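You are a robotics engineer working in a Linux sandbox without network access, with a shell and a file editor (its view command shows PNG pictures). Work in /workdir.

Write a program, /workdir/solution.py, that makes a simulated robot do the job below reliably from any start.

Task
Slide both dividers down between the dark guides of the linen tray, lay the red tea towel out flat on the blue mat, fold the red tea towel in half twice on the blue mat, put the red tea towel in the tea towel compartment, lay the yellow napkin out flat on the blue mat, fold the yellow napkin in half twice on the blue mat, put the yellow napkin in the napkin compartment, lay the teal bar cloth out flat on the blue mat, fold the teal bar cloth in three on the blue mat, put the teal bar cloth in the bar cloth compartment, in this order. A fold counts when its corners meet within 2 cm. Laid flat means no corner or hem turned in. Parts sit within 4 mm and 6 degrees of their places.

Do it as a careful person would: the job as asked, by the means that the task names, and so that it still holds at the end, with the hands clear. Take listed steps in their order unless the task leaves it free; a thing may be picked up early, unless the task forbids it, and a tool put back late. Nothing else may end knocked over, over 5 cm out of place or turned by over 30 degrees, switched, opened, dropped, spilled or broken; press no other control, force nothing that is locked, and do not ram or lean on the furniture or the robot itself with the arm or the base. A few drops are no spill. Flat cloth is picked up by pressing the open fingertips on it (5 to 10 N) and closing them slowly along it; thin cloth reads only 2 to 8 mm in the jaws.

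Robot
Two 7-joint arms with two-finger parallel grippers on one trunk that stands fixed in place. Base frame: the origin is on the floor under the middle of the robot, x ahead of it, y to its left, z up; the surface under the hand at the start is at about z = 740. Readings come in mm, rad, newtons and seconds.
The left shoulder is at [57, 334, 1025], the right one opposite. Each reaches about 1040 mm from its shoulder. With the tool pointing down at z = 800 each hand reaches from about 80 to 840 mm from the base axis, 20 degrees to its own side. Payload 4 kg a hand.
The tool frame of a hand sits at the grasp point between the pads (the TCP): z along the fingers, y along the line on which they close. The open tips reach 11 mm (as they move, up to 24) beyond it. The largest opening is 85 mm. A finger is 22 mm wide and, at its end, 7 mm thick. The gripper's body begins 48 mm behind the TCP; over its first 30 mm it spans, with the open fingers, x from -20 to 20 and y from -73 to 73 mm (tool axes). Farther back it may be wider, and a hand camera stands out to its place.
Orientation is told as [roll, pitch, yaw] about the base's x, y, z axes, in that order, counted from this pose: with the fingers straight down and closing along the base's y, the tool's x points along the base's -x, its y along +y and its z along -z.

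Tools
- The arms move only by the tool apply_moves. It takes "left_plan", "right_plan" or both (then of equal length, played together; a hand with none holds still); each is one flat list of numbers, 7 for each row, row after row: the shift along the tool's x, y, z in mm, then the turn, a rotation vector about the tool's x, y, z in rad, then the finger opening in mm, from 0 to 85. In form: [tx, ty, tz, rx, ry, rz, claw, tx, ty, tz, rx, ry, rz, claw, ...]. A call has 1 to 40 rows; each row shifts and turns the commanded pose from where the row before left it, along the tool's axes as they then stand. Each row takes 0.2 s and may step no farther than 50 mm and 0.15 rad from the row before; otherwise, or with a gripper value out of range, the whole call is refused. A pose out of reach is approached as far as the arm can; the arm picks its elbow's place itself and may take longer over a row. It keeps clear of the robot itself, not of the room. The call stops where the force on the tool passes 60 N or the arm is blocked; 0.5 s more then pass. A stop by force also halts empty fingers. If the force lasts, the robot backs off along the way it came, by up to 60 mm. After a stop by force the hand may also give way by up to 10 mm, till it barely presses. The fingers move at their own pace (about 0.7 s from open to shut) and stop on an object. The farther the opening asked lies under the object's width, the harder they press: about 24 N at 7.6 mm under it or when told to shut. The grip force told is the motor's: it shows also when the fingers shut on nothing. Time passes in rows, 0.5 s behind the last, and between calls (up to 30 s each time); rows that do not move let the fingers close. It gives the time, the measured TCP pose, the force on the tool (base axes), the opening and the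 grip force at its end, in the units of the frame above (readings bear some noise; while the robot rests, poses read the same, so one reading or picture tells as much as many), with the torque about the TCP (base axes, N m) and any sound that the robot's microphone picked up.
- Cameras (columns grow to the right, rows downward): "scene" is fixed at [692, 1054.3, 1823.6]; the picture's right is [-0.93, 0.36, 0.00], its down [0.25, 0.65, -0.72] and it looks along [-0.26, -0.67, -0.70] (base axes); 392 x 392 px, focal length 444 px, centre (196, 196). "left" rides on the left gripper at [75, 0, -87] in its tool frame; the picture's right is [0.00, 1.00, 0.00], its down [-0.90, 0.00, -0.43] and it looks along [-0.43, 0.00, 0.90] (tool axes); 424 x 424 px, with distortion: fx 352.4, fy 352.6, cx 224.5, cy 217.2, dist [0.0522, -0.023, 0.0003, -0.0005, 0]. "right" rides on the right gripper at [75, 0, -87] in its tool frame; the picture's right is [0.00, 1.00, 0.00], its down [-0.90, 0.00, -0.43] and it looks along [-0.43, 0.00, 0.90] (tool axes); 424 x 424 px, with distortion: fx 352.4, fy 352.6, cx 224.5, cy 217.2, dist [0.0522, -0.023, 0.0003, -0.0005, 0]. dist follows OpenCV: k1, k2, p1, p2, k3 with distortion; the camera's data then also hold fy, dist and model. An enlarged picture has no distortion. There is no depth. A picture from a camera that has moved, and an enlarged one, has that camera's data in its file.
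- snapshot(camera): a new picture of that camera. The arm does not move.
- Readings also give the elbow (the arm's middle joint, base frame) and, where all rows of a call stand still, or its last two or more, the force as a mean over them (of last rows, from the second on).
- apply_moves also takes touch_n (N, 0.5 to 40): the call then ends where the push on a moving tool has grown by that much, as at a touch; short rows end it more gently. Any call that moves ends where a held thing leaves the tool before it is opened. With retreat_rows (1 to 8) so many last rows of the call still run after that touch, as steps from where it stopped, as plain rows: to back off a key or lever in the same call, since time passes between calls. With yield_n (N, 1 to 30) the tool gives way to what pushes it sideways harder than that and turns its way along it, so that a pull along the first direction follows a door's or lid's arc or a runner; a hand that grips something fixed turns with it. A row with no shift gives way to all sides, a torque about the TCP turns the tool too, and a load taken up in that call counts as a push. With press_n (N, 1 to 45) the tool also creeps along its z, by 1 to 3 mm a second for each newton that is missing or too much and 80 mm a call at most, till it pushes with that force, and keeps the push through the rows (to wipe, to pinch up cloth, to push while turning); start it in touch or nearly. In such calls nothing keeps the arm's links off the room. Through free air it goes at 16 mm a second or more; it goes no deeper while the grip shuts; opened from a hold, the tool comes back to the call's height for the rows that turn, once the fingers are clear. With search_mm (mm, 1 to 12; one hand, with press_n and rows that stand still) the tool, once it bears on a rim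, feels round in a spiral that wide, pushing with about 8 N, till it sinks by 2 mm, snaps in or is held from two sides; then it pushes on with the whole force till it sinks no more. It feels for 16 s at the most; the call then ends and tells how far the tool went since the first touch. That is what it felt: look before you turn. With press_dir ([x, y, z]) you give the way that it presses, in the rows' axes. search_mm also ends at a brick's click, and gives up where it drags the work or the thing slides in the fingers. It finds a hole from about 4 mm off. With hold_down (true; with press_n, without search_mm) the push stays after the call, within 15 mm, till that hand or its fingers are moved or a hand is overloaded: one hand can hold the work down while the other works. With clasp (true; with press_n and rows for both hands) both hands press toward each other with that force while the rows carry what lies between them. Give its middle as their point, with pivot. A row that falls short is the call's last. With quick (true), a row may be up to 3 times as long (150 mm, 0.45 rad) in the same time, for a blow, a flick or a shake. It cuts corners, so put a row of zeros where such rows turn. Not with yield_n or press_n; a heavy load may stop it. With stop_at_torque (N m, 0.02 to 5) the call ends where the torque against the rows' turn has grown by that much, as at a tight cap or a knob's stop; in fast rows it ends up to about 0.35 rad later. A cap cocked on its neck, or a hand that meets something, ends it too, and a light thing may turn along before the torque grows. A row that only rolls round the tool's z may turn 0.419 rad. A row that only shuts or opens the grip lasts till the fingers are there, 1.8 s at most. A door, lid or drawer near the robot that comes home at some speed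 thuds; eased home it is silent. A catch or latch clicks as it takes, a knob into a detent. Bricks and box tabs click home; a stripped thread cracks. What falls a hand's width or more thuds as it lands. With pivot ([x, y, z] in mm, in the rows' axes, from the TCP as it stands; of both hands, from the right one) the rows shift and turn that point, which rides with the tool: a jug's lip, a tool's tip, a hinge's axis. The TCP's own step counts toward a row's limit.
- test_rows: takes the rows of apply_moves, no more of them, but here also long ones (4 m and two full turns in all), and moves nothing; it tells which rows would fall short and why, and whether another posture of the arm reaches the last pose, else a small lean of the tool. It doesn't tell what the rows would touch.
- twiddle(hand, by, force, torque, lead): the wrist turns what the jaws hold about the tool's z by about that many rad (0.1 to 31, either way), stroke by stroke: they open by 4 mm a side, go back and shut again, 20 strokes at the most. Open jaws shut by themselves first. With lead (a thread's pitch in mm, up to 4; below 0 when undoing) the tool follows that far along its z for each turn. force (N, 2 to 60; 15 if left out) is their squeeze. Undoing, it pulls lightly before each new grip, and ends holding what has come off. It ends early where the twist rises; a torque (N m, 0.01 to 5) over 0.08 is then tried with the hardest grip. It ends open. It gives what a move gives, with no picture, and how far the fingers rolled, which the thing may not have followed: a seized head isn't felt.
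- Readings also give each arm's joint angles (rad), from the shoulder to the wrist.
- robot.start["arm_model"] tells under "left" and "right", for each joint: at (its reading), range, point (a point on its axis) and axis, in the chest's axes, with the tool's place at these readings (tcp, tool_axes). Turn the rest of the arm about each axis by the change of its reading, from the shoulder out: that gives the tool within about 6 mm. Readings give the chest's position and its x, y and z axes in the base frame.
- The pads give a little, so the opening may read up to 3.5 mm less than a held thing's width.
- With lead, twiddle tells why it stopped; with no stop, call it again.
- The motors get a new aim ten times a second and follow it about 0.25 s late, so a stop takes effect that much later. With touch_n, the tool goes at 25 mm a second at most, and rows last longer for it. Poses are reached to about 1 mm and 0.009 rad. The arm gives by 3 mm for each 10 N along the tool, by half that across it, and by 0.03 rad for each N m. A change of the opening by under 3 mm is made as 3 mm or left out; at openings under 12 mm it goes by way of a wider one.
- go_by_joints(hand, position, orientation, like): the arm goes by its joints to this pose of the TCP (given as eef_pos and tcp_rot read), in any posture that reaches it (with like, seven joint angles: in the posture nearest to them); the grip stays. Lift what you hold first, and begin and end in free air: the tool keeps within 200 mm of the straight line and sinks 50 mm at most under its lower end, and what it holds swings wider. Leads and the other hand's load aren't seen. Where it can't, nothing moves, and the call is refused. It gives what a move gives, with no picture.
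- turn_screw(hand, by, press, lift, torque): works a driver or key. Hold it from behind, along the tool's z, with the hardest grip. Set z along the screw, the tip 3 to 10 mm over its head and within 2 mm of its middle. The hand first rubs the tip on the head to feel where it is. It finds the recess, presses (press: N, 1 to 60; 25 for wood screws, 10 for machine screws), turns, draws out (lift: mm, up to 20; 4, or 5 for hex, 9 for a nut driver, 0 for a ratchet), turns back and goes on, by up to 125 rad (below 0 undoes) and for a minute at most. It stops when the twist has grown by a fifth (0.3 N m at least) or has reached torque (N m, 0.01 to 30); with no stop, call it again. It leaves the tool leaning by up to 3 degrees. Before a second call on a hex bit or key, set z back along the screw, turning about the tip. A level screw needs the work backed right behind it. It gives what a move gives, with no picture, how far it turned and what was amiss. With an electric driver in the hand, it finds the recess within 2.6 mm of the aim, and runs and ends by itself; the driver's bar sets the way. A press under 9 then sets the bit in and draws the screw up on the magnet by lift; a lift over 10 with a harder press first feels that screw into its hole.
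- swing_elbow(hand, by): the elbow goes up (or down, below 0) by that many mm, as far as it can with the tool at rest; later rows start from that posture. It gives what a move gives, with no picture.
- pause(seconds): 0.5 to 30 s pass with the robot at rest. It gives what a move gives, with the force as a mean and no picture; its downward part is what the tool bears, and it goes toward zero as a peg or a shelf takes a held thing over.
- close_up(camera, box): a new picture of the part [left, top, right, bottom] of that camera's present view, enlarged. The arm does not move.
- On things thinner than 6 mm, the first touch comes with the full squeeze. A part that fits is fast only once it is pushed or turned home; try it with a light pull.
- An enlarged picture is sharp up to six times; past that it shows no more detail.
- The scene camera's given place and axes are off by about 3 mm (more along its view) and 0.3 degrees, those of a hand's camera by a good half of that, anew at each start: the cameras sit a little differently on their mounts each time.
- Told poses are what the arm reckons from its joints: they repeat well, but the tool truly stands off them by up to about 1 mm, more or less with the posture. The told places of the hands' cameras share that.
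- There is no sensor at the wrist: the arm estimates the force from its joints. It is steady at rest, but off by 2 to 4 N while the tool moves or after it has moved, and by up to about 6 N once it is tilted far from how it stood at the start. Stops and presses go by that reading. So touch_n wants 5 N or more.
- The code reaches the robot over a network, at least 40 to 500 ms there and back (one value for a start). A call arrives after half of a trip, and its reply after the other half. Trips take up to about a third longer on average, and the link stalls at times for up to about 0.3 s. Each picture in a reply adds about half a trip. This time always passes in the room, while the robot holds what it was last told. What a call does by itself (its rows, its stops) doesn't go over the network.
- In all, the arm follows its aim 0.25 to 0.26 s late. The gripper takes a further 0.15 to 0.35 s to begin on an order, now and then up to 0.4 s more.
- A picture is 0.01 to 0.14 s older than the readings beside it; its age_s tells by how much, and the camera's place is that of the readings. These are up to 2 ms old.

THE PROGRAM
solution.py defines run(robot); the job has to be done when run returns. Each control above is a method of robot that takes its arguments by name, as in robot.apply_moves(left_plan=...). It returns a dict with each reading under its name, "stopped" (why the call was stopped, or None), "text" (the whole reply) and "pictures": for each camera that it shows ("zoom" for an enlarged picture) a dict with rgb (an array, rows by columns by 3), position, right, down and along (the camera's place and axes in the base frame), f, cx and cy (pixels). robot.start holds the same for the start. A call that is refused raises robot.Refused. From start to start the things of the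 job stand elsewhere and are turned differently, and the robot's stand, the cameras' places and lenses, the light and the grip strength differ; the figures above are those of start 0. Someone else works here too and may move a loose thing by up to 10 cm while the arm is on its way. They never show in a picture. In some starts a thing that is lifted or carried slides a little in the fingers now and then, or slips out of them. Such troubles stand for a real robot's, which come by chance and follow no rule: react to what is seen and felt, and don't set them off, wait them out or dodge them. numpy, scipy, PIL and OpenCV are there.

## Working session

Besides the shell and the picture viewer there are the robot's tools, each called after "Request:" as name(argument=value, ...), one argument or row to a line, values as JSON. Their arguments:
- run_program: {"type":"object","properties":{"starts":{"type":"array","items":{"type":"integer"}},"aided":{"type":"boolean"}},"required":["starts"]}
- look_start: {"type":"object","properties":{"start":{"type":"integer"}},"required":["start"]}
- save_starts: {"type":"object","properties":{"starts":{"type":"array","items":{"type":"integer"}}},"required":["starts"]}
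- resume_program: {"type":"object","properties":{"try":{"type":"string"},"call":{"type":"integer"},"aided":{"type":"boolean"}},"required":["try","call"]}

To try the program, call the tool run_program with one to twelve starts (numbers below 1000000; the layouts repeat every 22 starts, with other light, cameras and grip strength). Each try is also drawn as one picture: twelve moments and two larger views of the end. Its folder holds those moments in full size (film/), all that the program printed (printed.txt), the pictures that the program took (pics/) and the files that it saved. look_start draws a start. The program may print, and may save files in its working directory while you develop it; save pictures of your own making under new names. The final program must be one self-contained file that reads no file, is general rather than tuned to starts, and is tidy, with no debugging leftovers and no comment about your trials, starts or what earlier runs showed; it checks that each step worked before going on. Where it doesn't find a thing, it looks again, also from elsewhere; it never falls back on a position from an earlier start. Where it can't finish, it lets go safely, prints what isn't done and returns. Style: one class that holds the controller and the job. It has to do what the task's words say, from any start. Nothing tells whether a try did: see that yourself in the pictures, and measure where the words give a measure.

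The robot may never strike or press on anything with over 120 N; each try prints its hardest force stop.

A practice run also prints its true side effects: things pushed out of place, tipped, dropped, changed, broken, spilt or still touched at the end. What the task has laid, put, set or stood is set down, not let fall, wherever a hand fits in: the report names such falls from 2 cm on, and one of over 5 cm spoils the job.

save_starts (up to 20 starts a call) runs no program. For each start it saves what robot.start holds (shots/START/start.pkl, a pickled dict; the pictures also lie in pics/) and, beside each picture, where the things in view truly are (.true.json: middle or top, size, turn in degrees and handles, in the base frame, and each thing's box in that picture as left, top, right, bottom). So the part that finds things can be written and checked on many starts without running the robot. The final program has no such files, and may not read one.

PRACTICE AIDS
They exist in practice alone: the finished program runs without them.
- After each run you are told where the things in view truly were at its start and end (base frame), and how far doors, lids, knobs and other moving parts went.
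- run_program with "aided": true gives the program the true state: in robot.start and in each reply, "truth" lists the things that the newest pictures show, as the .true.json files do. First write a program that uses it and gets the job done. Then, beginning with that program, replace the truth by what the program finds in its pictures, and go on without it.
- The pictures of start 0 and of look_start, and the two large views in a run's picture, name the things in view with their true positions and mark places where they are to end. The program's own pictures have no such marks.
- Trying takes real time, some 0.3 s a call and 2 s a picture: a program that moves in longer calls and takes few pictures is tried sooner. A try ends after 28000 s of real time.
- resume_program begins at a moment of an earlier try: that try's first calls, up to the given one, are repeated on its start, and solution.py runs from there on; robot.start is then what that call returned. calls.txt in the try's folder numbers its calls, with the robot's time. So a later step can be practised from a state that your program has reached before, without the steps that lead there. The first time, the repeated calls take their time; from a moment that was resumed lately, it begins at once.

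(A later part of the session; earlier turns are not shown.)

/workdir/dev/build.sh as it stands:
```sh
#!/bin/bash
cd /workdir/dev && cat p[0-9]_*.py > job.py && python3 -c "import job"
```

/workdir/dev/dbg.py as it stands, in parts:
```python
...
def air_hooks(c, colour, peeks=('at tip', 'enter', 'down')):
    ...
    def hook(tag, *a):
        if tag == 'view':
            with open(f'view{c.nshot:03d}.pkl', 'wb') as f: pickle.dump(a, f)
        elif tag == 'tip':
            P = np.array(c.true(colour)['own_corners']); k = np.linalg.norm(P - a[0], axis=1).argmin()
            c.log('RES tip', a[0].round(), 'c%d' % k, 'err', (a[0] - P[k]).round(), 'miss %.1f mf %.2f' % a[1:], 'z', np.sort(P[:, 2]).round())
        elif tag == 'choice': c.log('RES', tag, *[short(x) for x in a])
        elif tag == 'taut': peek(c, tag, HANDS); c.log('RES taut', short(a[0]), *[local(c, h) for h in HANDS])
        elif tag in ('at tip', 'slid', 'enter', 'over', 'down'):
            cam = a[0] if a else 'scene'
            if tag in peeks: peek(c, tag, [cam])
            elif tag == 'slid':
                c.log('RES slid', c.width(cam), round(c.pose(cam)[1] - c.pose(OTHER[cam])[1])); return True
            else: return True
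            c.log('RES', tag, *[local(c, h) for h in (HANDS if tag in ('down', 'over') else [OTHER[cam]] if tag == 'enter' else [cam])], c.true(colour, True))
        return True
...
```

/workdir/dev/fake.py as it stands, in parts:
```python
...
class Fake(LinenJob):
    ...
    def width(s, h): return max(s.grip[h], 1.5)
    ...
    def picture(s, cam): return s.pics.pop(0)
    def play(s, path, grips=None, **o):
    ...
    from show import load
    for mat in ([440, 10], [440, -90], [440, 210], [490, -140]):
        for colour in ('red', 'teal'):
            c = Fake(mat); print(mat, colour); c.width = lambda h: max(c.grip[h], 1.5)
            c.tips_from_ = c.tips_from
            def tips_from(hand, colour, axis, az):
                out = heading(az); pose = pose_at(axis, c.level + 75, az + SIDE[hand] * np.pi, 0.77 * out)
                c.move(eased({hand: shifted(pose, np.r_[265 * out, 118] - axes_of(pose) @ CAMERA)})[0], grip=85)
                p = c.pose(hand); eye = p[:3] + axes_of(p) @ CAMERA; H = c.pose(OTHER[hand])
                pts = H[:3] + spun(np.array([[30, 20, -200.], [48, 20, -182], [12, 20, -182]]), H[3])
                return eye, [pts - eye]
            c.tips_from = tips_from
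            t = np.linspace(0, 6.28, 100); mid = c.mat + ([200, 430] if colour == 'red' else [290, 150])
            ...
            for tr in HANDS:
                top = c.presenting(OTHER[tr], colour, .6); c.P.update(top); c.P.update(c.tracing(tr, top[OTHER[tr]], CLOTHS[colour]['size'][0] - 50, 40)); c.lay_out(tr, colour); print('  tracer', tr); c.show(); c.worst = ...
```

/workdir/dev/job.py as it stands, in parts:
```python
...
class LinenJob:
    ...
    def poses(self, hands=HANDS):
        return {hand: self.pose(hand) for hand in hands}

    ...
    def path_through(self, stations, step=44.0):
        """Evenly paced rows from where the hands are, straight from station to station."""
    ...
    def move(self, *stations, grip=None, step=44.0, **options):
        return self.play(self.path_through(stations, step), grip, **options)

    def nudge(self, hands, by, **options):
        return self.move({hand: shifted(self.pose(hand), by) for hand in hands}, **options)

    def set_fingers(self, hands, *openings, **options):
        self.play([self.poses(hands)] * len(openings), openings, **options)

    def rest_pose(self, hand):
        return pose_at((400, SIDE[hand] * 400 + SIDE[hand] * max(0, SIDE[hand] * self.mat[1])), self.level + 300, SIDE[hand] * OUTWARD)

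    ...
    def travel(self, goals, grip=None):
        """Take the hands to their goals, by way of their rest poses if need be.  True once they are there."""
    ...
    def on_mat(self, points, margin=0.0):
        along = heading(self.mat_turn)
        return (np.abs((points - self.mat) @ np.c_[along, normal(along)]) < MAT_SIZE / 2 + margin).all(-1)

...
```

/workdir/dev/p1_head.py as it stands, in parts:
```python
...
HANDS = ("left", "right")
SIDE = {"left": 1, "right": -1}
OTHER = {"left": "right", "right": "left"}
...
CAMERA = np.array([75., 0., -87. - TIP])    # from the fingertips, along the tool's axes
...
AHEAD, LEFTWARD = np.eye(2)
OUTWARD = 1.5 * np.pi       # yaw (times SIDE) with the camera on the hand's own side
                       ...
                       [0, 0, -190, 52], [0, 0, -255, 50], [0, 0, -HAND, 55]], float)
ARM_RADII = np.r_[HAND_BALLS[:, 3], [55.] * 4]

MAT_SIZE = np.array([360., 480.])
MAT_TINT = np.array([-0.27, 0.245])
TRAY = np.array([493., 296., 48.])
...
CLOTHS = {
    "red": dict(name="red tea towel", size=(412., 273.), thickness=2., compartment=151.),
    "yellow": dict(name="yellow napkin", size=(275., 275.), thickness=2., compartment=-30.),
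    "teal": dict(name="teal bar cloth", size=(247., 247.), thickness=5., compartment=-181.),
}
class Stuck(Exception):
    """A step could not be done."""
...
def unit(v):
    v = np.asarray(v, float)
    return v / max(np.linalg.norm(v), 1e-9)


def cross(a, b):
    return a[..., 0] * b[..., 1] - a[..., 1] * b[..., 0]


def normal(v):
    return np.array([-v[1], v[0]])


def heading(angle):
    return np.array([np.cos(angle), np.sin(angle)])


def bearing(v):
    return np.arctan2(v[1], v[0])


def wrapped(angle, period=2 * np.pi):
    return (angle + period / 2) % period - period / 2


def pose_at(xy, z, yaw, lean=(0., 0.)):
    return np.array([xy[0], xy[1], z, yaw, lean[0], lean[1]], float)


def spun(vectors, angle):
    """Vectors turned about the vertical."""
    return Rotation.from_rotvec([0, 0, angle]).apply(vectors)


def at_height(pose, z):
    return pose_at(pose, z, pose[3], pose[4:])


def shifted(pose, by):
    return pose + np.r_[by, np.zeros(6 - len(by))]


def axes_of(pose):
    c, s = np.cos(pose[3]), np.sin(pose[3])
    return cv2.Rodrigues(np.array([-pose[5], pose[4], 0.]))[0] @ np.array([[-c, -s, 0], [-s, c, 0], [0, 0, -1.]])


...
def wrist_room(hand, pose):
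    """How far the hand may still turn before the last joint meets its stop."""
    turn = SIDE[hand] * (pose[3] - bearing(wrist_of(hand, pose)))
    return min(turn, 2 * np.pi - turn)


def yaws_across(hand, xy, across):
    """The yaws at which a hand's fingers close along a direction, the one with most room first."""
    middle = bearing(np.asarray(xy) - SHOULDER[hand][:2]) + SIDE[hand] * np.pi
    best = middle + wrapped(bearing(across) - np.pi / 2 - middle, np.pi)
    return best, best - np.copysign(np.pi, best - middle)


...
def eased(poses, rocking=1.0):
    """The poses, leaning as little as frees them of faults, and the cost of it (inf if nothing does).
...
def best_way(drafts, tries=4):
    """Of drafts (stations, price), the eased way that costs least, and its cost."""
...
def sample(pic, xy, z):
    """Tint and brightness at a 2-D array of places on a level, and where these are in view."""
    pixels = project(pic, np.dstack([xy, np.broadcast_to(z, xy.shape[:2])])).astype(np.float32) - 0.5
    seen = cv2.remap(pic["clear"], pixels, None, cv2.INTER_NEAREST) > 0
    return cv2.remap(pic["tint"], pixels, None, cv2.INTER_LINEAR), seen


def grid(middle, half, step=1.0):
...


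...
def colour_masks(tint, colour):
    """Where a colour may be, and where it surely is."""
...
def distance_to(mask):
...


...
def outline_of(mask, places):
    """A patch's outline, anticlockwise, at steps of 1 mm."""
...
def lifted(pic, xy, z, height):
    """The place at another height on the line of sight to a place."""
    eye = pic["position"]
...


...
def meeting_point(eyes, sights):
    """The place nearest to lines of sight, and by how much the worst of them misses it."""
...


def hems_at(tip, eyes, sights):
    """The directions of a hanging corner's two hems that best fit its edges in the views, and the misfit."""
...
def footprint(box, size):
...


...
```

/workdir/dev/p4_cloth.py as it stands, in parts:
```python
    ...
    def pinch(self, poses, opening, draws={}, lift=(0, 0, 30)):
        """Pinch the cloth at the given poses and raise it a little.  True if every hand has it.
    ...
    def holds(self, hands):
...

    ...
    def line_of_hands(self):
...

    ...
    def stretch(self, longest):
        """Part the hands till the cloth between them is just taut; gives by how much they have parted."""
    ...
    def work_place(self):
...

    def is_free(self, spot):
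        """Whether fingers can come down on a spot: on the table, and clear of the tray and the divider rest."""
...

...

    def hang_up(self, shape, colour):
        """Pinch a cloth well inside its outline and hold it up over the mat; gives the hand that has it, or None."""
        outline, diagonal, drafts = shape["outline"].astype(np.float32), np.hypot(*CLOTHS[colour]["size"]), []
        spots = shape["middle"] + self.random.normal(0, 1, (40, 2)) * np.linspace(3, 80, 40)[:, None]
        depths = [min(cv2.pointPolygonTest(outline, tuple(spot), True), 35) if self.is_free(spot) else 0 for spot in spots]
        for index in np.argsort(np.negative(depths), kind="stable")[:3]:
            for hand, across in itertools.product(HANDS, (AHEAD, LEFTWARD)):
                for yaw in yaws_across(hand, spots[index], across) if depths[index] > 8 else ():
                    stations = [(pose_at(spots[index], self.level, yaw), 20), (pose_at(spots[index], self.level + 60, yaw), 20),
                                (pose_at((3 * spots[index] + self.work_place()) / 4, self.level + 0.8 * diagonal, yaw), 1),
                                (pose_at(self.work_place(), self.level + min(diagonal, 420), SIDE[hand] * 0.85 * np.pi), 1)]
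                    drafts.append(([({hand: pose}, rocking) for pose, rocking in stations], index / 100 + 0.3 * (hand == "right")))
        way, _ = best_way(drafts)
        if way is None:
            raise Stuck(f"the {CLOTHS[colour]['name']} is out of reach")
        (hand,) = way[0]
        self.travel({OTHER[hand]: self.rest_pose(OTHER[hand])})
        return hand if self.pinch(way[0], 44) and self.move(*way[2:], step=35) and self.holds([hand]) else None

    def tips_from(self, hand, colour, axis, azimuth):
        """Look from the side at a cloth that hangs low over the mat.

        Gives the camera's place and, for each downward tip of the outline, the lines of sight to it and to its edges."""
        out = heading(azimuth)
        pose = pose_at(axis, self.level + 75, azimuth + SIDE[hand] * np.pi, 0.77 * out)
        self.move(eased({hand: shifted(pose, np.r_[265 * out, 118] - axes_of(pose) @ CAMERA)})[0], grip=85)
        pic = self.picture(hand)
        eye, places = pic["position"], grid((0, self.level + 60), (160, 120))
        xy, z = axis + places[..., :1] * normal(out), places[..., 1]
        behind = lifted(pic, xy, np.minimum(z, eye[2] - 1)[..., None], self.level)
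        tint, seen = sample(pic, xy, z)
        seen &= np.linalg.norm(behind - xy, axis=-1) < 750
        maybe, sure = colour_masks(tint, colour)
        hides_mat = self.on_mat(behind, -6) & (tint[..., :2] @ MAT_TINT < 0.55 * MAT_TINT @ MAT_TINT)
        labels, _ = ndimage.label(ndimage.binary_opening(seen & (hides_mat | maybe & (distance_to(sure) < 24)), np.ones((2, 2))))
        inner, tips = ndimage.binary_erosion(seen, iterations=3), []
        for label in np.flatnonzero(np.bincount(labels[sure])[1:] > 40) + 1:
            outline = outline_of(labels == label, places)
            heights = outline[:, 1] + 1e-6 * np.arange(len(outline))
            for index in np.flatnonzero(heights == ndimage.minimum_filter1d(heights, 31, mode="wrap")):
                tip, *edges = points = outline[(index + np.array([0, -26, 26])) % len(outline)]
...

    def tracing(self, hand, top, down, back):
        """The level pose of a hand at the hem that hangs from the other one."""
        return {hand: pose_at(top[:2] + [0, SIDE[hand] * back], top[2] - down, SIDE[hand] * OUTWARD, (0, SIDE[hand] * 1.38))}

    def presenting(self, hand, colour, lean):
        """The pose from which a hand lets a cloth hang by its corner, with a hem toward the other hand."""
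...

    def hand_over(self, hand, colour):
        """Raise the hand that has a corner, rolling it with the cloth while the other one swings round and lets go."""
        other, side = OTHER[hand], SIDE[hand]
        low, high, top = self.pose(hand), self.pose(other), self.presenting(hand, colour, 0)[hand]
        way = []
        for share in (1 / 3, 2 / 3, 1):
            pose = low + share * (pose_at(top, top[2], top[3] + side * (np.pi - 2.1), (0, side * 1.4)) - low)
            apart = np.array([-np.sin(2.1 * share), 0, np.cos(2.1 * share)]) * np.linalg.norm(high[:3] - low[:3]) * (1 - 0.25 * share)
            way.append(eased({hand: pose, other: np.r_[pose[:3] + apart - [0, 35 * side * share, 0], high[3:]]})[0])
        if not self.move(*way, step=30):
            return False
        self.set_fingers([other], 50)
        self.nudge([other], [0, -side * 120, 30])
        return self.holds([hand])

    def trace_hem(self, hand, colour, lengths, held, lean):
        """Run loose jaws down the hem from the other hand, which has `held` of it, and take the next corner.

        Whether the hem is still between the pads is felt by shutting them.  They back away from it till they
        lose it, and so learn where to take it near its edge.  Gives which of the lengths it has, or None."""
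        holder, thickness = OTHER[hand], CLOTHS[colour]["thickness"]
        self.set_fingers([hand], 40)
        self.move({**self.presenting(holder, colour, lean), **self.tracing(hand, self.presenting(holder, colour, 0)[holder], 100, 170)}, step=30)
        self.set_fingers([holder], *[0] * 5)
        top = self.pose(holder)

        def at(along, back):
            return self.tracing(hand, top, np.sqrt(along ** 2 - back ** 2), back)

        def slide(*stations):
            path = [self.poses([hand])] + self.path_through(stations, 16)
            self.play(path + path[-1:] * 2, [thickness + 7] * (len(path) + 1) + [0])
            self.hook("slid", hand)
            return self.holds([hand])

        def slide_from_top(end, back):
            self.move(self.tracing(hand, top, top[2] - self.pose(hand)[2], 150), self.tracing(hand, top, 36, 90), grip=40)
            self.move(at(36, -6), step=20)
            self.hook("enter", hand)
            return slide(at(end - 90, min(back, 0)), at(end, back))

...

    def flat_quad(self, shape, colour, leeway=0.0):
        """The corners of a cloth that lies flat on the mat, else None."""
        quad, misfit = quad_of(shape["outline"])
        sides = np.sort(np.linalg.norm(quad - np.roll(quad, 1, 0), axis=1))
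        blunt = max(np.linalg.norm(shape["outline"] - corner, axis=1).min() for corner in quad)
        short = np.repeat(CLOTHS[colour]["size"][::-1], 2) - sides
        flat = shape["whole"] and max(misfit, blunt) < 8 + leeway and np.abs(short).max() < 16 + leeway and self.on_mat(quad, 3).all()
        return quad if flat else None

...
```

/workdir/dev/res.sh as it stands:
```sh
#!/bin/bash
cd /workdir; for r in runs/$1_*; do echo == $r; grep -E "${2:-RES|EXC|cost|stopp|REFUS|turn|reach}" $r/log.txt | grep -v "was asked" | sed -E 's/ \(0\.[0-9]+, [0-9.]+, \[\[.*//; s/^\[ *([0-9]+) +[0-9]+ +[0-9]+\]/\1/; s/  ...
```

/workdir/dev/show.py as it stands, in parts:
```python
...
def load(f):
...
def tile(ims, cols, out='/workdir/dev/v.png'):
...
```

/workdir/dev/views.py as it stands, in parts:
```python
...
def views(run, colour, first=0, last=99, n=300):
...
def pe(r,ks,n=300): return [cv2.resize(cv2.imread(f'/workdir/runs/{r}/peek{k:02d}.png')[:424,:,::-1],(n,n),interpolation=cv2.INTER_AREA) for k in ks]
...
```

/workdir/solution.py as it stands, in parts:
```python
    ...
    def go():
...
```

View /workdir/dev/v.png

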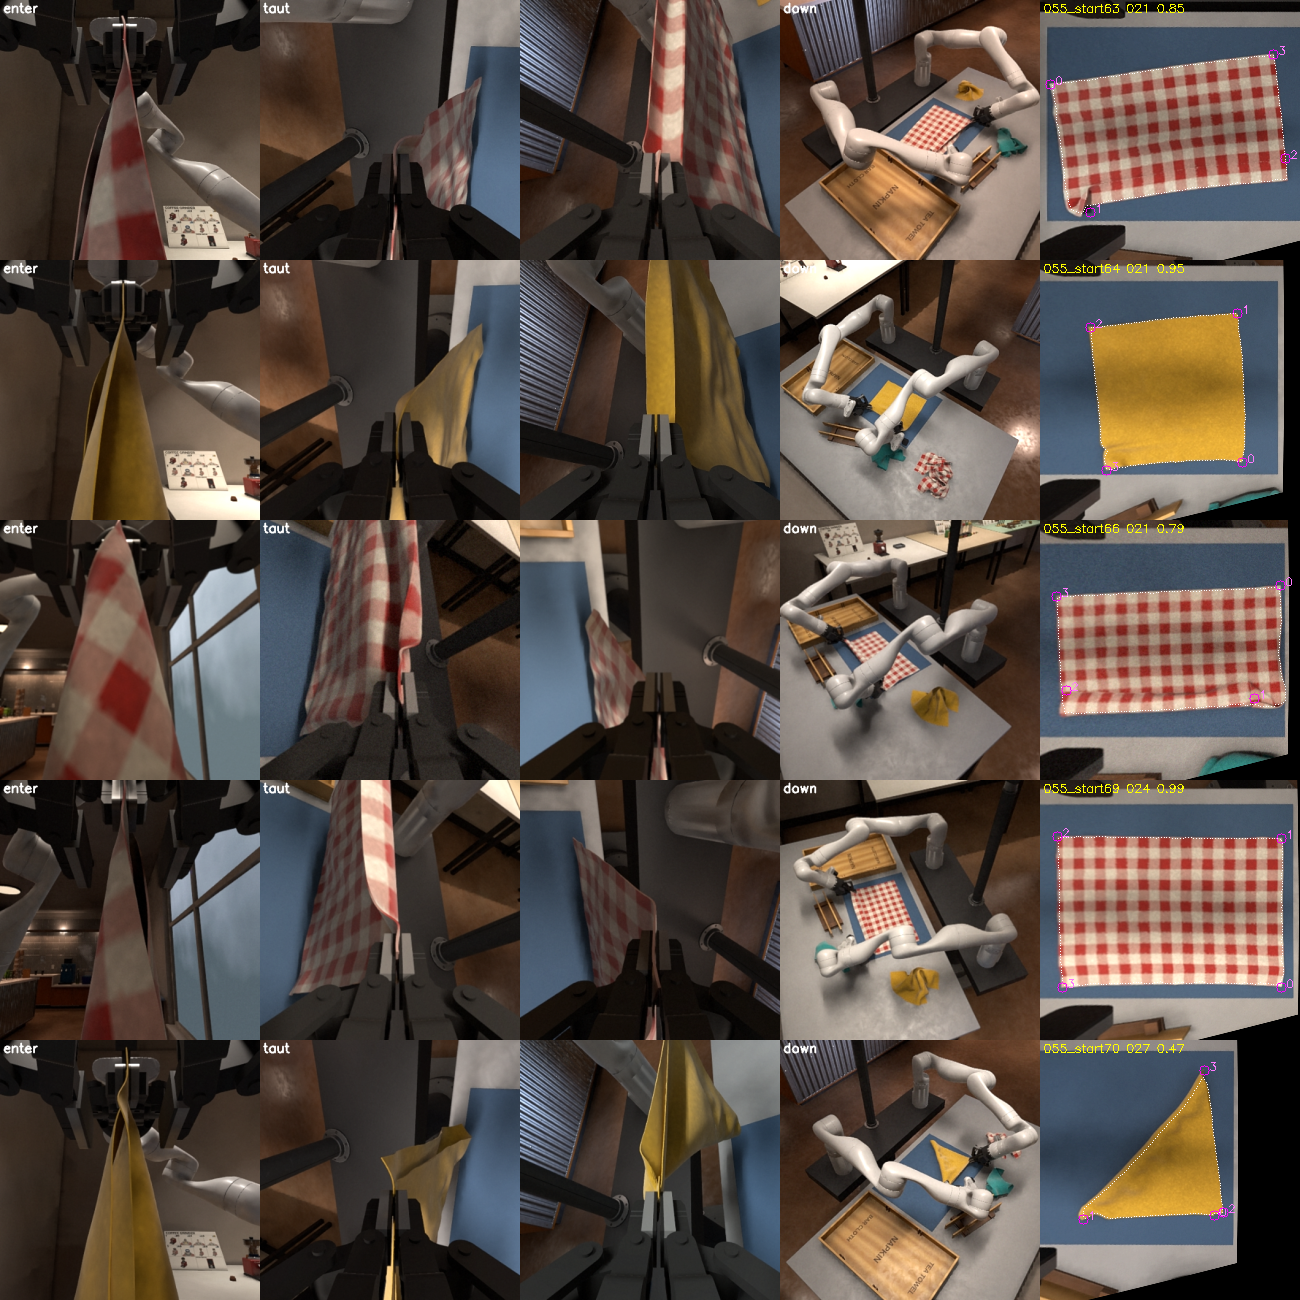

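```bash
cd /workdir && python3 - <<'P'
import sys; sys.path.insert(0,'dev')
from views import *
ims=[]
for r in ('055_start60','055_start61','055_start67','055_start70'):
    n=len(glob.glob(f'runs/{r}/view*.pkl')); col='red' if r[-1]=='0' and r[-2]=='6' else 'yellow'
    if r=='055_start60': v=views(r,col,4,7,260)
    else: v=views(r,col,n-3,n,260)
    ims+=v+pe(r,[1,2],260)
tile(ims,5)
P
dev/res.sh 055 'RES tip|choice' | head -60
```

```text
== runs/055_start60
41 RES tip [461.  10. 821.] c0 err [ 1. -2.  3.] miss 1.7 mf 0.34 z [ 818.  853. 1134. 1137.]
49 RES tip [438.  20. 819.] c0 err [1. 2. 1.] miss 0.6 mf 0.06 z [ 818.  855. 1134. 1138.]
49 RES choice 1.08 2.62
67 RES tip [459. -23. 802.] c0 err [ 12. -39.  18.] miss 1.7 mf 0.35 z [ 784.  822. 1100. 1102.]
67 RES tip [461.  -5. 795.] c0 err [ 14. -21.  11.] miss 4.5 mf 0.65 z [ 784.  822. 1100. 1102.]
67 RES tip [450.  13. 785.] c0 err [ 3. -3.  1.] miss 4.2 mf 0.82 z [ 784.  822. 1100. 1102.]
91 RES tip [432. -51. 811.] c0 err [-20. -54.  27.] miss 1.8 mf 0.29 z [ 784.  821. 1100. 1102.]
91 RES tip [449.   6. 781.] c0 err [-3.  3. -3.] miss 2.9 mf 0.28 z [ 784.  821. 1100. 1102.]
91 RES choice 1.35 0.17
== runs/055_start61
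50 RES tip [ 464. -116.  812.] c1 err [-3.  4. -3.] miss 1.5 mf 0.18 z [790. 815. 859. 862.]
58 RES tip [ 425. -102.  785.] c0 err [ 1.  4. -2.] miss 1.2 mf 0.03 z [787. 812. 859. 859.]
58 RES choice 1.40 0.79
== runs/055_start63
45 RES tip [421.  -2. 797.] c1 err [-0.  1.  0.] miss 0.4 mf 0.08 z [797. 834. 853. 976.]
45 RES choice 1.01 1.45
== runs/055_start64
45 RES tip [438.  10. 784.] c0 err [-2.  5. -3.] miss 2.8 mf 0.24 z [787. 801. 822. 891.]
45 RES tip [429. -18. 800.] c3 err [ 1.  0. -1.] miss 0.3 mf 0.17 z [787. 801. 822. 891.]
45 RES choice 1.05 4.51
== runs/055_start66
45 RES tip [497. -44. 832.] c0 err [-2.  4. -1.] miss 0.4 mf 0.05 z [833. 886. 988. 995.]
45 RES tip [431. -31. 823.] c0 err [-68.  17. -10.] miss 1.9 mf 0.20 z [833. 886. 988. 995.]
45 RES choice 0.71 1.54
== runs/055_start67
50 RES tip [502. -14. 807.] c0 err [1. 1. 0.] miss 0.3 mf 0.15 z [772. 807. 857. 869.]
50 RES choice 1.18 0.63
== runs/055_start69
50 RES tip [446. -36. 806.] c1 err [-1. -3.  4.] miss 2.1 mf 0.15 z [802. 849. 872. 941.]
58 RES tip [413. -59. 798.] c1 err [-1.  1.  1.] miss 0.2 mf 0.07 z [797. 849. 874. 940.]
58 RES choice 1.24 2.51
== runs/055_start70
45 RES tip [438. -55. 803.] c2 err [-10.  12.  -5.] miss 4.8 mf 0.26 z [794. 808. 854. 917.]
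61 RES tip [ 453. -137.  787.] c1 err [-0.  1. -1.] miss 0.7 mf 0.02 z [788. 811. 852. 924.]
61 RES choice 1.54 -0.01
```

View /workdir/dev/v.png

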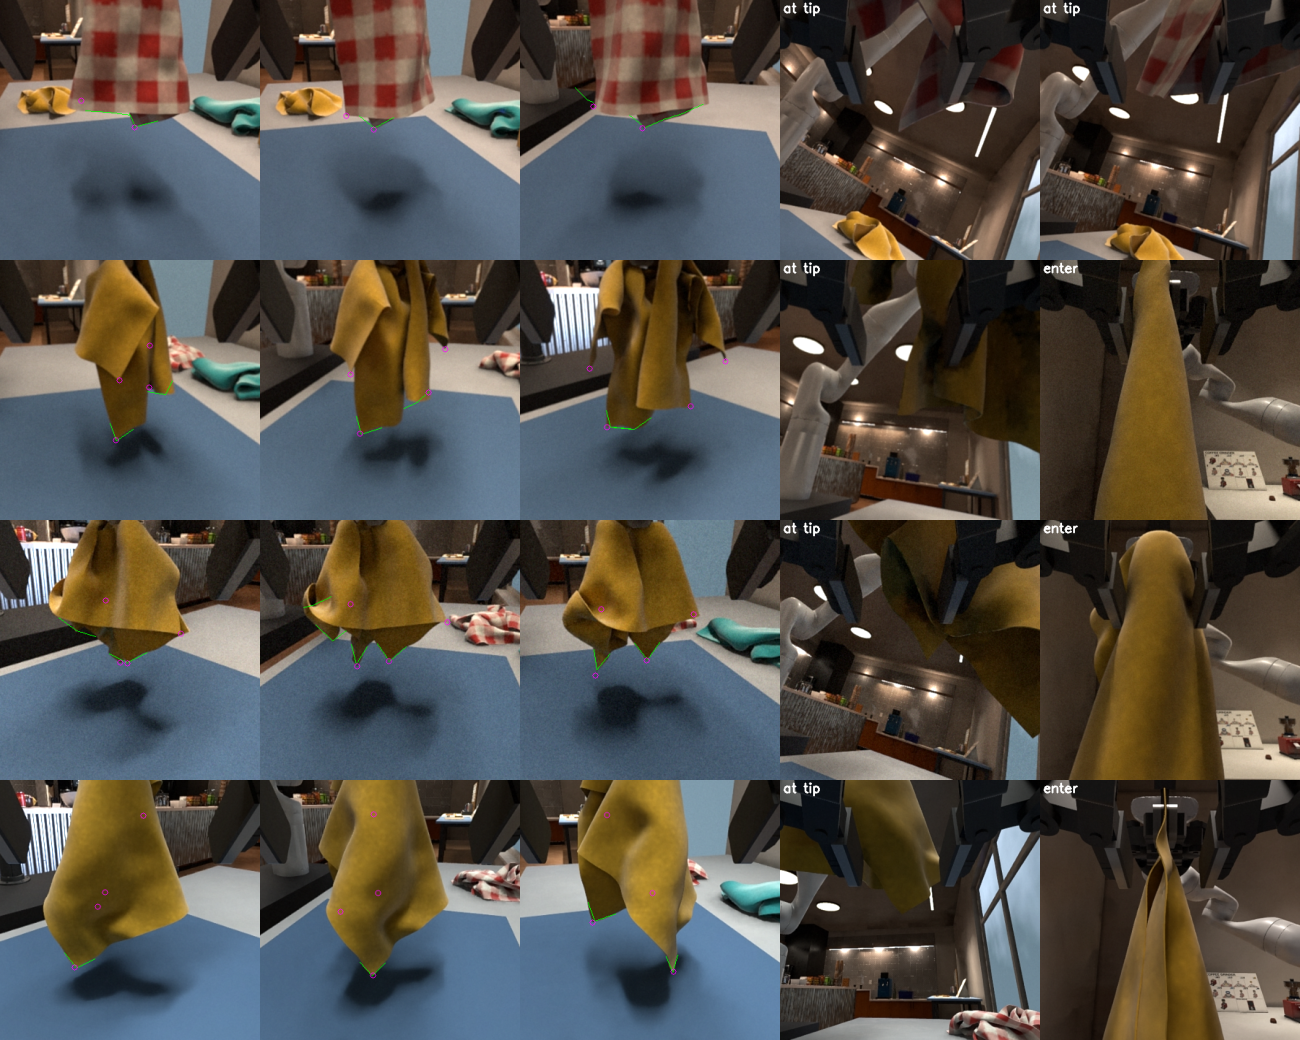

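```bash
cd /workdir && cp dev/p4_cloth.py dev/p4_055.txt && python3 - <<'P'
f='dev/p1_head.py'; s=open(f).read()
s=s.replace('''def at_height(pose, z):''','''def tilted(pose, angle):
    """A pose turned about the y axis through its fingertips, with its top forward."""
    turn = Rotation.from_rotvec([0, angle, 0]) * Rotation.from_rotvec([-pose[5], pose[4], 0])
    up, (_, _, z, w) = turn.apply([0, 0, 1]), turn.as_quat()
    return pose_at(pose, pose[2], pose[3] + 2 * np.arctan(z / w), unit(up[:2]) * np.arccos(min(up[2], 1)))


def at_height(pose, z):''')
s=s.replace('''ARM_RADII =''','''# Places on the fingers, opened by 38 mm, that must pass a hanging corner freely.
JAWS = np.array([(x, way * y, z) for way in (1, -1) for x in (-11, 3) for y, z in ((19, 0), (26, 0), (19, -18), (19, -36), (36, -50))], float)
ARM_RADII =''')
open(f,'w').write(s)

f='dev/p4_cloth.py'; s=open(f).read()
a=s.index('    def hang_up('); b=s.index('    def tracing(')
new='''    def hang_up(self, shape, colour):
        """Pinch a cloth off its middle, so that one corner hangs lowest, and hold it up over the mat.

        Gives the hand that has it, or None."""
        outline, diagonal, drafts = shape["outline"], np.hypot(*CLOTHS[colour]["size"]), []
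        offsets = (outline[::12] - shape["middle"]) * self.random.uniform(0.3, 0.5, (len(outline[::12]), 1))
        spots = shape["middle"] + offsets
        merits = np.array([min(cv2.pointPolygonTest(outline.astype(np.float32), tuple(spot), True), 30) * self.is_free(spot) for spot in spots])
        merits += (merits > 12) * np.linalg.norm(offsets, axis=1) / 2
        for index in [*np.argsort(-merits)[:3], np.argmin(spots[:, 0] + 1000 * (merits <= 12))]:
            for hand, across in itertools.product(HANDS, (AHEAD, LEFTWARD)):
                for yaw in yaws_across(hand, spots[index], across) if merits[index] > 8 else ():
                    stations = [(pose_at(spots[index], self.level, yaw), 20), (pose_at(spots[index], self.level + 60, yaw), 20),
                                (pose_at((3 * spots[index] + self.work_place()) / 4, self.level + 0.8 * diagonal, yaw), 1),
                                (pose_at(self.work_place(), self.level + min(diagonal, 420), SIDE[hand] * 0.85 * np.pi), 1)]
                    drafts.append(([({hand: pose}, rocking) for pose, rocking in stations], 0.3 * (hand == "right") - merits[index] / 100))
        way, _ = best_way(drafts, 6)
        if way is None:
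            raise Stuck(f"the {CLOTHS[colour]['name']} is out of reach")
        (hand,) = way[0]
        self.travel({OTHER[hand]: self.rest_pose(OTHER[hand])})
        return hand if self.pinch(way[0], 44) and self.move(*way[2:], step=35) and self.holds([hand]) else None

    def side_view(self, hand, colour, azimuth):
        """Look from the side at a cloth that hangs low over the mat.

        Gives the camera's place; for each downward tip of the outline, the lines of sight to it and
        to its edges; and a test that tells which places the cloth may fill."""
        axis, out = self.work_place(), heading(azimuth)
        pose = pose_at(axis, self.level + 75, azimuth + SIDE[hand] * np.pi, 0.77 * out)
        self.move(eased({hand: shifted(pose, np.r_[265 * out, 118] - axes_of(pose) @ CAMERA)})[0], grip=85)
        pic = self.picture(hand)
        eye, places = pic["position"], grid((0, self.level + 60), (160, 120))
        xy, z = axis + places[..., :1] * normal(out), places[..., 1]
        behind = lifted(pic, xy, np.minimum(z, eye[2] - 1)[..., None], self.level)
        tint, seen = sample(pic, xy, z)
        seen &= np.linalg.norm(behind - xy, axis=-1) < 750
        maybe, sure = colour_masks(tint, colour)
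        hides_mat = self.on_mat(behind, -6) & (tint[..., :2] @ MAT_TINT < 0.55 * MAT_TINT @ MAT_TINT)
        labels, _ = ndimage.label(ndimage.binary_opening(seen & (hides_mat | maybe & (distance_to(sure) < 24)), np.ones((2, 2))))
        parts = np.flatnonzero(np.bincount(labels[sure])[1:] > 40) + 1
        inner, tips = ndimage.binary_erosion(seen, iterations=3), []
        for label in parts:
            outline = outline_of(labels == label, places)
            heights = outline[:, 1] + 1e-6 * np.arange(len(outline))
            for index in np.flatnonzero(heights == ndimage.minimum_filter1d(heights, 31, mode="wrap")):
                tip, *edges = points = outline[(index + np.array([0, -26, 26])) % len(outline)]
                if inner[tuple(np.round(tip - places[0, 0]).astype(int))] and cross(*(edges - tip)) < 60:
                    tips.append(np.c_[axis + points[:, :1] * normal(out), points[:, 1]] - eye)

        def may_fill(points):
            hits = eye + (points - eye) * ((axis - eye[:2]) @ out) / ((points - eye)[:, :2] @ out)[:, None]
            cells = np.c_[(hits[:, :2] - axis) @ normal(out), hits[:, 2]] - places[0, 0]
            return ndimage.map_coordinates(np.isin(labels, parts) | ~seen, cells.T, order=0, cval=1)

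        self.hook("view", eye, tips)
        return eye, sorted(tips, key=lambda sights: sights[0, 2])[:5], may_fill

    def corner_holds(self, hand, colour):
        """The ways to take a corner of the cloth that hangs from the other hand.

        Each tells the holder's yaw that turns the corner's edge to this hand, the spot to take as seen from the
        holder, the hand's roll, the slant of the far hem, a cost, and what share of the fingers may meet cloth."""
        side, holder = SIDE[hand], self.pose(OTHER[hand])
        azimuths = sorted(side * np.array([0.75, 1.3, 1.85]), key=lambda azimuth: abs(azimuth - bearing(self.pose(hand)[4:])))
        eyes, tips, tests = zip(*[self.side_view(hand, colour, azimuth) for azimuth in azimuths])
        lowest = min([eye[2] + found[0][0, 2] for eye, found in zip(eyes, tips) if found], default=0)
        for sights in itertools.product(*tips):
            tip, miss = meeting_point(eyes, [sight[0] for sight in sights])
            if miss > 4 or tip[2] < self.level + 8:
                continue
            hems, misfit = hems_at(tip, eyes, sights)
            for near, far in (hems, hems[::-1]):
                face, spot = np.cross(near, far), tip + 13 * near + 14 * far
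                out = unit(normal(face[:2])) * np.sign(normal(face[:2]) @ (near - far)[:2])
                x, y, _ = axes_of(pose_at(spot, 0, bearing(out) + np.pi, 1.5 * out)).T
                roll = np.clip(np.arctan((face @ x) / (face @ y)), -0.6, 0.6)
                jaws = spot + (JAWS + [0, 0, 12]) @ axes_of(pose_at(spot, 0, bearing(out) + np.pi + roll, 1.5 * out)).T
                risk = np.all([may_fill(jaws) for may_fill in tests], 0).mean()
                cost = miss / 10 + 2 * misfit + 0.7 * far[2] + face[2] ** 2 + (tip[2] - lowest) / 60 + max(0, (holder[:2] - tip[:2]) @ out) / 80
                self.hook("tip", tip, miss, misfit, cost, risk, wrapped(side * 1.35 - bearing(out)))
                for turn in wrapped(side * 1.35 - bearing(out)) + np.array([0, 2, -2]) * np.pi:
                    if wrist_room(OTHER[hand], shifted(holder, [0, 0, 0, turn])) > 0.25:
                        yield dict(yaw=holder[3] + turn, spot=spun(spot - holder[:3], turn), roll=roll, slant=np.arcsin(far[2]),
                                   cost=cost + 0.05 * abs(turn), risk=risk + 0.1 * (abs(turn) > 0.9))

    def turn_holder(self, holder, z, yaw, rise=0.0):
        """Hold the cloth at a height and a yaw, leaning so that the hand can still go up by `rise`, and let it settle."""
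        self.move({holder: at_height(eased({holder: pose_at(self.work_place(), z + rise, yaw)})[0][holder], z)}, step=20)
        self.set_fingers([holder], *[0] * 6)

    def choose_corner(self, hand, colour):
        """Turn the hanging cloth till a corner shows that the fingers can reach freely; gives the way to take it, or None."""
        holder, options, yaws = OTHER[hand], [], []
        for _ in range(5):
            now = self.pose(holder)
            eye, tips, _ = self.side_view(hand, colour, SIDE[hand] * 0.75)
            rise = self.level + 60 - eye[2] - tips[0][0, 2] if tips else -90
            if abs(rise) < 20 or now[2] + rise < self.level + 130:
                break
            self.turn_holder(holder, now[2] + rise, now[3], 80)
        for good_enough in (1.3, 1.4, 1.5, 1.7, 2.0):
            if yaws:
                unseen = [option for option in options if np.abs(wrapped(option["yaw"] - np.array(yaws))).min() > 0.4]
                unseen.append(dict(cost=2.0, yaw=SIDE[holder] * (0.2 * np.pi + (abs(yaws[-1]) + 0.9) % (1.5 * np.pi))))
                self.turn_holder(holder, self.pose(holder)[2], min(unseen, key=lambda option: option["cost"])["yaw"], 80)
            if not self.holds([holder]):
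                break
            yaws.append(self.pose(holder)[3])
            options += self.corner_holds(hand, colour)
            free = [option for option in options if option["risk"] < 0.12 and option["cost"] < good_enough]
            if free:
                return min(free, key=lambda option: option["cost"] + 3 * option["risk"])
        return None

    def take_corner(self, hand, colour):
        """Take a corner of the cloth that the other hand holds up; gives the slant of its far hem, or None."""
        holder, out, hold = OTHER[hand], heading(SIDE[hand] * 1.35), self.choose_corner(hand, colour)
        if hold is None:
            return None
        self.hook("choice", hold)
        pose = pose_at(self.work_place() + hold["spot"][:2], self.level + 150, SIDE[hand] * (1.35 + np.pi) + hold["roll"], 1.5 * out)
        self.move({hand: shifted(pose, [*190 * out, 40])}, grip=38)
        self.turn_holder(holder, pose[2] - hold["spot"][2], hold["yaw"])
        pose[:3], ahead = self.pose(holder)[:3] + hold["spot"], axes_of(pose)[:, 2]
        self.move({hand: shifted(pose, -70 * ahead)}, {hand: shifted(pose, 12 * ahead)}, step=28)
        self.hook("at tip", hand)
        self.set_fingers([hand], 0)
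        return hold["slant"] if self.holds([hand]) else None

'''
s=s[:a]+new+s[b:]
a=s.index('    def hand_over('); b=s.index('    def flat_quad(')
new='''    def hand_over(self, hand, colour):
        """Raise the hand that has a corner, rolling it with the cloth while the other one swings round and lets go."""
        other, side = OTHER[hand], SIDE[hand]
        low, high, top = self.pose(hand), self.pose(other), self.presenting(hand, colour, 0)[hand]
        way = []
        for share in (1 / 3, 2 / 3, 1):
            pose = low + share * (pose_at(top, top[2], top[3] + side * (np.pi - 2.1), (0, side * 1.4)) - low)
            apart = min(np.linalg.norm(high[:3] - low[:3]) * (1 - 0.25 * share), 330 - 130 * share)
            swung = pose[:3] + [-apart * np.sin(2.1 * share), -35 * side * share, apart * np.cos(2.1 * share)]
            way.append(eased({hand: pose, other: np.r_[swung, high[3:]]})[0])
        if not self.move(*way, step=30):
            return False
        self.set_fingers([other], 50)
        self.nudge([other], [0, -side * 120, 30])
        return self.holds([hand])

    def trace_hem(self, hand, colour, lengths, held, lean):
        """Run loose jaws down the hem from the other hand, which has `held` of it, and take the next corner.

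        Whether the hem is still between the pads is felt by shutting them.  They back away from it till they
        lose it, and so learn where to take it near its edge.  Gives which of the lengths it has, or None."""
        holder, gap = OTHER[hand], CLOTHS[colour]["thickness"] + 7
        self.grip[hand] = 40
        self.move({**self.presenting(holder, colour, lean), **self.tracing(hand, self.presenting(holder, colour, 0)[holder], 100, 170)}, step=30)
        self.set_fingers([holder], *[0] * 5)
        top = self.pose(holder)

        def at(along, back):
            return self.tracing(hand, top, np.sqrt(along ** 2 - back ** 2), back)

        def slide(*stations):
            path = [self.poses([hand])] + self.path_through(stations, 18)
            self.play(path + path[-1:] * 4, [gap] * (len(path) + 3) + [0])
            self.hook("slid", hand)
            return self.holds([hand]) and self.width(hand) < gap - 2

        def slide_from_top(end, back):
            self.move(self.tracing(hand, top, top[2] - self.pose(hand)[2], 170), self.tracing(hand, top, 30, 90), grip=40)
            self.move(at(30, -4), step=20)
            self.hook("enter", hand)
            way = [at(end - 50, back - 14), at(end, back - 14)] * (back > 20)
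            return slide(at(end - 100, min(back, 0)), *way, at(end - 50, back - 14 * (back > 20)), at(end, back))

        length, end, back = lengths[0], lengths[0] - held - 18, 6
        if not (self.holds([holder]) and slide_from_top(end, back)):
            return None
        if lengths[-1] > length and slide(at(end + lengths[-1] - length, 20)):
            length, end, back = lengths[-1], end + lengths[-1] - length, 20
        if self.holds([hand]) or slide_from_top(end, back):
            while back < 140 and slide(at(end - 50, back), at(end, back + 14)):
                back += 14
        return length if any(slide_from_top(end, back - margin) for margin in (9, 22)) else None

    def lay_out(self, tracer, colour, slant):
        """Draw the hem between the hands level and taut, trail the cloth down on the mat and let go.

        The hands lean far out at first, so that the pull goes through the very hem.  Then they tilt forward:
        as the hem goes slack, it falls away from the cloth."""
        holder, now, (width, depth) = OTHER[tracer], self.poses(), CLOTHS[colour]["size"]
        span, room = np.linalg.norm(now[holder][:3] - now[tracer][:3]), max(MAT_SIZE[1] - width - 40, 0) / 2
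        end = self.mat + [depth / 2 - 28, np.clip(60 - self.mat[1], 0, room)]
        over_tray = np.interp(end[1] - width / 2 - footprint(self.tray, TRAY)[:, 1].max(), [80, 200], [0.6, 0])
        wide = {holder: 1.45, tracer: max(slant, 0) + 0.5}
        low = {holder: 1.0 - over_tray * (holder == "right"), tracer: 0.6 - over_tray * (tracer == "right")}

        def station(to_go, z, span, tilt, leans, swing=np.pi / 2):
            half = span / 2 * np.array([0, SIDE[holder] * np.sin(swing), np.cos(swing)])
            return eased({hand: shifted(tilted(pose_at(end - [to_go, 0], self.level + z, SIDE[hand] * yaw, (0, SIDE[hand] * leans[hand])), tilt), way * half)
                          for hand, yaw, way in ((holder, np.pi / 2, 1), (tracer, OUTWARD, -1))})[0]

        def taut():
            return np.linalg.norm(self.line_of_hands() + self.stretch(width - 10))

        height = (now[holder][2] + now[tracer][2]) / 2 - self.level
        if not self.move(station(depth / 2, height + 10, span - 8, 0, {holder: 1.3, tracer: 1.3}, 0.8),
                         station(depth / 2, depth + 30, span - 8, 0, wide), step=30):
            return False
        span = taut()
        self.hook("taut", span)
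        if not (self.holds(HANDS) and self.move(station(depth / 2 + 30, depth + 30, span, 0.8, wide), station(depth - 10, depth + 25, span - 2, 0.8, low), step=30)):
            return False
        span = taut()
        self.hook("taut", span)
        if not (self.holds(HANDS) and self.move(*[station(share * (depth - 10), 18 + share * (depth - 18), span, 0.7, low) for share in (1, 0.5, 0)], step=30)):
            return False
        self.hook("down")
        self.set_fingers(HANDS, 20)
        self.move(station(-40, 18, span, 0.5, low), station(-45, 80, span, 0.3, low), step=20)
        return True

    def open_in_air(self, shape, colour):
        """Take a cloth up, get hold of both ends of a long hem and lay it down by these."""
        holder = self.hang_up(shape, colour)
        slant = holder and self.take_corner(OTHER[holder], colour)
        if slant is None:
            return False
        lengths, held = sorted(set(CLOTHS[colour]["size"])), 26
        while True:
            holder = OTHER[holder]
            if not self.hand_over(holder, colour):
                return False
            for lean in (0.55, 0.25):
                length = self.trace_hem(OTHER[holder], colour, lengths, held, slant + lean)
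                if length is not None or not self.holds([holder]):
                    break
            if length is None or not self.holds(HANDS):
                return False
            if length == lengths[-1]:
                return self.lay_out(OTHER[holder], colour, slant)
            lengths, held, slant = lengths[1:], 26, 0

'''
s=s[:a]+new+s[b:]; open(f,'w').write(s)

f='dev/dbg.py'; s=open(f).read()
s=s.replace("'miss %.1f mf %.2f' % a[1:]","'miss %.1f mf %.2f cost %.2f risk %.2f turn %.2f' % a[1:]")
open(f,'w').write(s)
f='dev/fake.py'; s=open(f).read()
s=s.replace("            c.tips_from_ = c.tips_from\n            def tips_from(hand, colour, axis, az):\n","            def tips_from(hand, colour, az):\n                axis = c.work_place()\n")
s=s.replace("return eye, [pts - eye]","return eye, [pts - eye], lambda p: np.zeros(len(p), bool)").replace("c.tips_from = tips_from","c.side_view = tips_from")
s=s.replace("[[30, 20, -200.], [48, 20, -182], [12, 20, -182]]), H[3])","[[30, 20, 0.], [48, 20, 18], [12, 20, 18]]) - [0, 0, 370 if colour == 'red' else 250], H[3])").replace("c.lay_out(tr, colour)","c.lay_out(tr, colour, .6)")
s=s.replace("[490, -140]):","[490, -140], [390, 10]):")
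open(f,'w').write(s)
P
dev/build.sh && python3 dev/fake.py; cat > dev/t4.py <<'E'
import sys; sys.path.insert(0,'/workdir/dev')
from fake import *; from show import *
for r in sorted(glob.glob('/workdir/runs/05[45]_*')):
    n=int(r.split('start')[1]); colour=['red','yellow','teal'][n%3]
    S=[load(f) for f in sorted(glob.glob(r+'/shot*_take_corner.pkl'))]
    print(r[-11:], len(S))
    for k in range(len(S)-2):
        T=S[k:k+3]
        if max(np.abs(t['pose']['left']-T[0]['pose']['left']).max() for t in T)>.01: continue
        az=[bearing(t['pose']['right'][4:]) for t in T]
        if np.abs(np.sort(az)-np.sort(-np.array([.75,1.3,1.85]))).max()>.2: continue
        c=Fake(T[0]['mat'],[t['pic'] for t in T]); c.level=T[0]['level']; c.P=dict(T[0]['pose']); P=np.array([t for t in T[0]['truth'] if colour in t['name']][0]['own_corners'])
        def hook(tag,*a):
            if tag=='tip' and a[3]<1.8: print('    ',k,'c%d'%np.linalg.norm(P-a[0],axis=1).argmin(),'err %d'%np.linalg.norm(P-a[0],axis=1).min(),'cost %.2f risk %.2f turn %.2f'%a[3:])
        c.hook=hook; list(c.corner_holds('right',colour))
E
python3 dev/t4.py
```

```text
[440, 10] red
054_start54 5
054_start55 9
054_start56 16
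054_start57 11
054_start58 12
054_start59 9
055_start60 22
055_start61 9
055_start63 6
055_start64 6
055_start66 6
055_start67 6
055_start69 9
055_start70 12Traceback (most recent call last):
  File "/workdir/dev/fake.py", line 44, in <module>
    print(c.open_in_air(dict(outline=mid + 80 * heading(t).T, middle=mid), colour)); c.show(); c.worst = {}
          ~~~~~~~~~~~~~^^^^^^^^^^^^^^^^^^^^^^^^^^^^^^^^^^^^^^^^^^^^^^^^^^^^^^^^^^^
  File "/workdir/dev/job.py", line 1298, in open_in_air
    holder = self.hang_up(shape, colour)
  File "/workdir/dev/job.py", line 1075, in hang_up
    merits += (merits > 12) * np.linalg.norm(offsets, axis=1) / 2
numpy._core._exceptions._UFuncOutputCastingError: Cannot cast ufunc 'add' output from dtype('float64') to dtype('int64') with casting rule 'same_kind'
```

```bash
cd /workdir && sed -i 's/tuple(spot), True), 30) \* self.is_free/tuple(spot), True), 30.) * self.is_free/' dev/p4_cloth.py && dev/build.sh && python3 dev/fake.py; python3 - <<'E'
import sys; sys.path.insert(0,'/workdir/dev')
from fake import *; from show import *
for f in sorted(glob.glob('/workdir/runs/055_start63/shot*_take_corner.pkl')): print(load(f)['pose'])
E
```

```text
[440, 10] red
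True
    lay_out [0. 0. 0. 0. 0. 0. 0.] room 1.16 low 17 tray 14
  tracer left
    lay_out [0. 0. 0. 0. 0. 0. 0.] room 1.17 low 17 tray 14
  tracer right
    lay_out [0. 0. 0. 0. 0. 0. 0.] room 1.06 low 0 tray 43
[440, 10] teal
True
    lay_out [0. 0. 0. 0. 0. 0. 0.] room 1.35 low 0 tray 17
  tracer left
    lay_out [0. 0. 0. 0. 0. 0. 0.] room 1.38 low 0 tray 17
  tracer right
    lay_out [0. 0. 0. 0. 0. 0. 0.] room 1.11 low 0 tray 52
[440, -90] red
True
    lay_out [0. 0. 0. 0. 0. 0. 0.] room 0.95 low 17 tray 14
  tracer left
    lay_out [0. 0. 0. 0. 0. 0. 0.] room 0.95 low 17 tray 14
  tracer right
    lay_out [0. 0. 0. 0. 0. 0. 0.] room 1.30 low 0 tray 41
[440, -90] teal
True
    lay_out [0. 0. 0. 0. 0. 0. 0.] room 1.23 low 0 tray 36
  tracer left
    lay_out [0. 0. 0. 0. 0. 0. 0.] room 1.26 low 0 tray 36
  tracer right
    lay_out [0. 0. 0. 0. 0. 0. 0.] room 1.23 low 0 tray 90
[440, 210] red
True
    take_corner [0. 0. 0. 0. 0. 0. 0.] room 1.13 low 61 tray 21
    lay_out [0. 0. 7. 0. 0. 0. 0.] room 1.66 low 23 tray 8
    stretch [0. 0. 8. 0. 0. 0. 0.] room 1.60 low 246 tray 216
  tracer left
    lay_out [0. 0. 0. 0. 0. 0. 0.] room 1.67 low 23 tray 8
  tracer right
    lay_out [0. 0. 7. 0. 0. 0. 0.] room 0.72 low 6 tray 42
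    stretch [0. 0. 8. 0. 0. 0. 0.] room 0.69 low 271 tray 225
[440, 210] teal
True
    take_corner [0. 0. 0. 0. 0. 0. 0.] room 1.13 low 61 tray 21
    lay_out [0. 0. 0. 0. 0. 0. 0.] room 1.61 low 12 tray 30
  tracer left
    lay_out [0. 0. 0. 0. 0. 0. 0.] room 1.61 low 12 tray 30
  tracer right
    lay_out [0. 0. 0. 0. 0. 0. 0.] room 0.77 low 0 tray 34
[490, -140] red
True
    lay_out [0. 0. 0. 0. 0. 0. 0.] room 0.93 low 19 tray 22
  tracer left
    lay_out [0. 0. 0. 0. 0. 0. 0.] room 0.93 low 19 tray 22
  tracer right
    lay_out [0. 0. 0. 0. 0. 0. 0.] room 1.45 low 0 tray 51
[490, -140] teal
True
    travel [0. 5. 0. 0. 0. 0. 0.] room 1.76 low 119 tray 250
    lay_out [0. 0. 0. 0. 0. 0. 0.] room 1.09 low 0 tray 36
  tracer left
    lay_out [0. 0. 0. 0. 0. 0. 0.] room 1.14 low 0 tray 36
  tracer right
    lay_out [0. 0. 0. 0. 0. 0. 0.] room 1.32 low 0 tray 90
[390, 10] red
True
    lay_out [0. 0. 0. 0. 0. 0. 0.] room 1.10 low 17 tray 14
  tracer left
    lay_out [0. 0. 0. 0. 0. 0. 0.] room 1.11 low 17 tray 14
  tracer right
    lay_out [0. 0. 0. 0. 0. 0. 0.] room 0.99 low 0 tray 41
[390, 10] teal
True
    lay_out [0. 0. 0. 0. 0. 0. 0.] room 1.39 low 0 tray 17
  tracer left
    lay_out [0. 0. 0. 0. 0. 0. 0.] room 1.39 low 0 tray 17
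  tracer right
    lay_out [0. 0. 0. 0. 0. 0. 0.] room 1.08 low 0 tray 52
{'left': array([ 389.14,    0.22, 1163.1 ,    2.67,   -0.  ,    0.  ]), 'right': array([486.82, -90.74, 906.71,  -3.89,   0.56,  -0.52])}
{'left': array([ 389.48,    0.14, 1073.5 ,    2.66,    0.  ,   -0.01]), 'right': array([487.44, -91.  , 907.38,  -3.89,   0.56,  -0.52])}
{'left': array([389.02,  -0.76, 983.  ,   2.67,  -0.  ,  -0.  ]), 'right': array([486.04, -90.9 , 907.38,  -3.89,   0.56,  -0.52])}
{'left': array([389.02,  -0.86, 983.  ,   2.67,  -0.  ,  -0.  ]), 'right': array([487.36, -91.18, 907.41,  -3.89,   0.57,  -0.53])}
{'left': array([389.02,  -0.76, 983.  ,   2.67,  -0.  ,  -0.  ]), 'right': array([ 424.24, -128.73,  906.93,   -4.44,    0.2 ,   -0.74])}
{'left': array([389.02,  -0.66, 982.9 ,   2.67,  -0.  ,  -0.  ]), 'right': array([ 351.96, -128.28,  907.48,   -4.99,   -0.18,   -0.73])}
```

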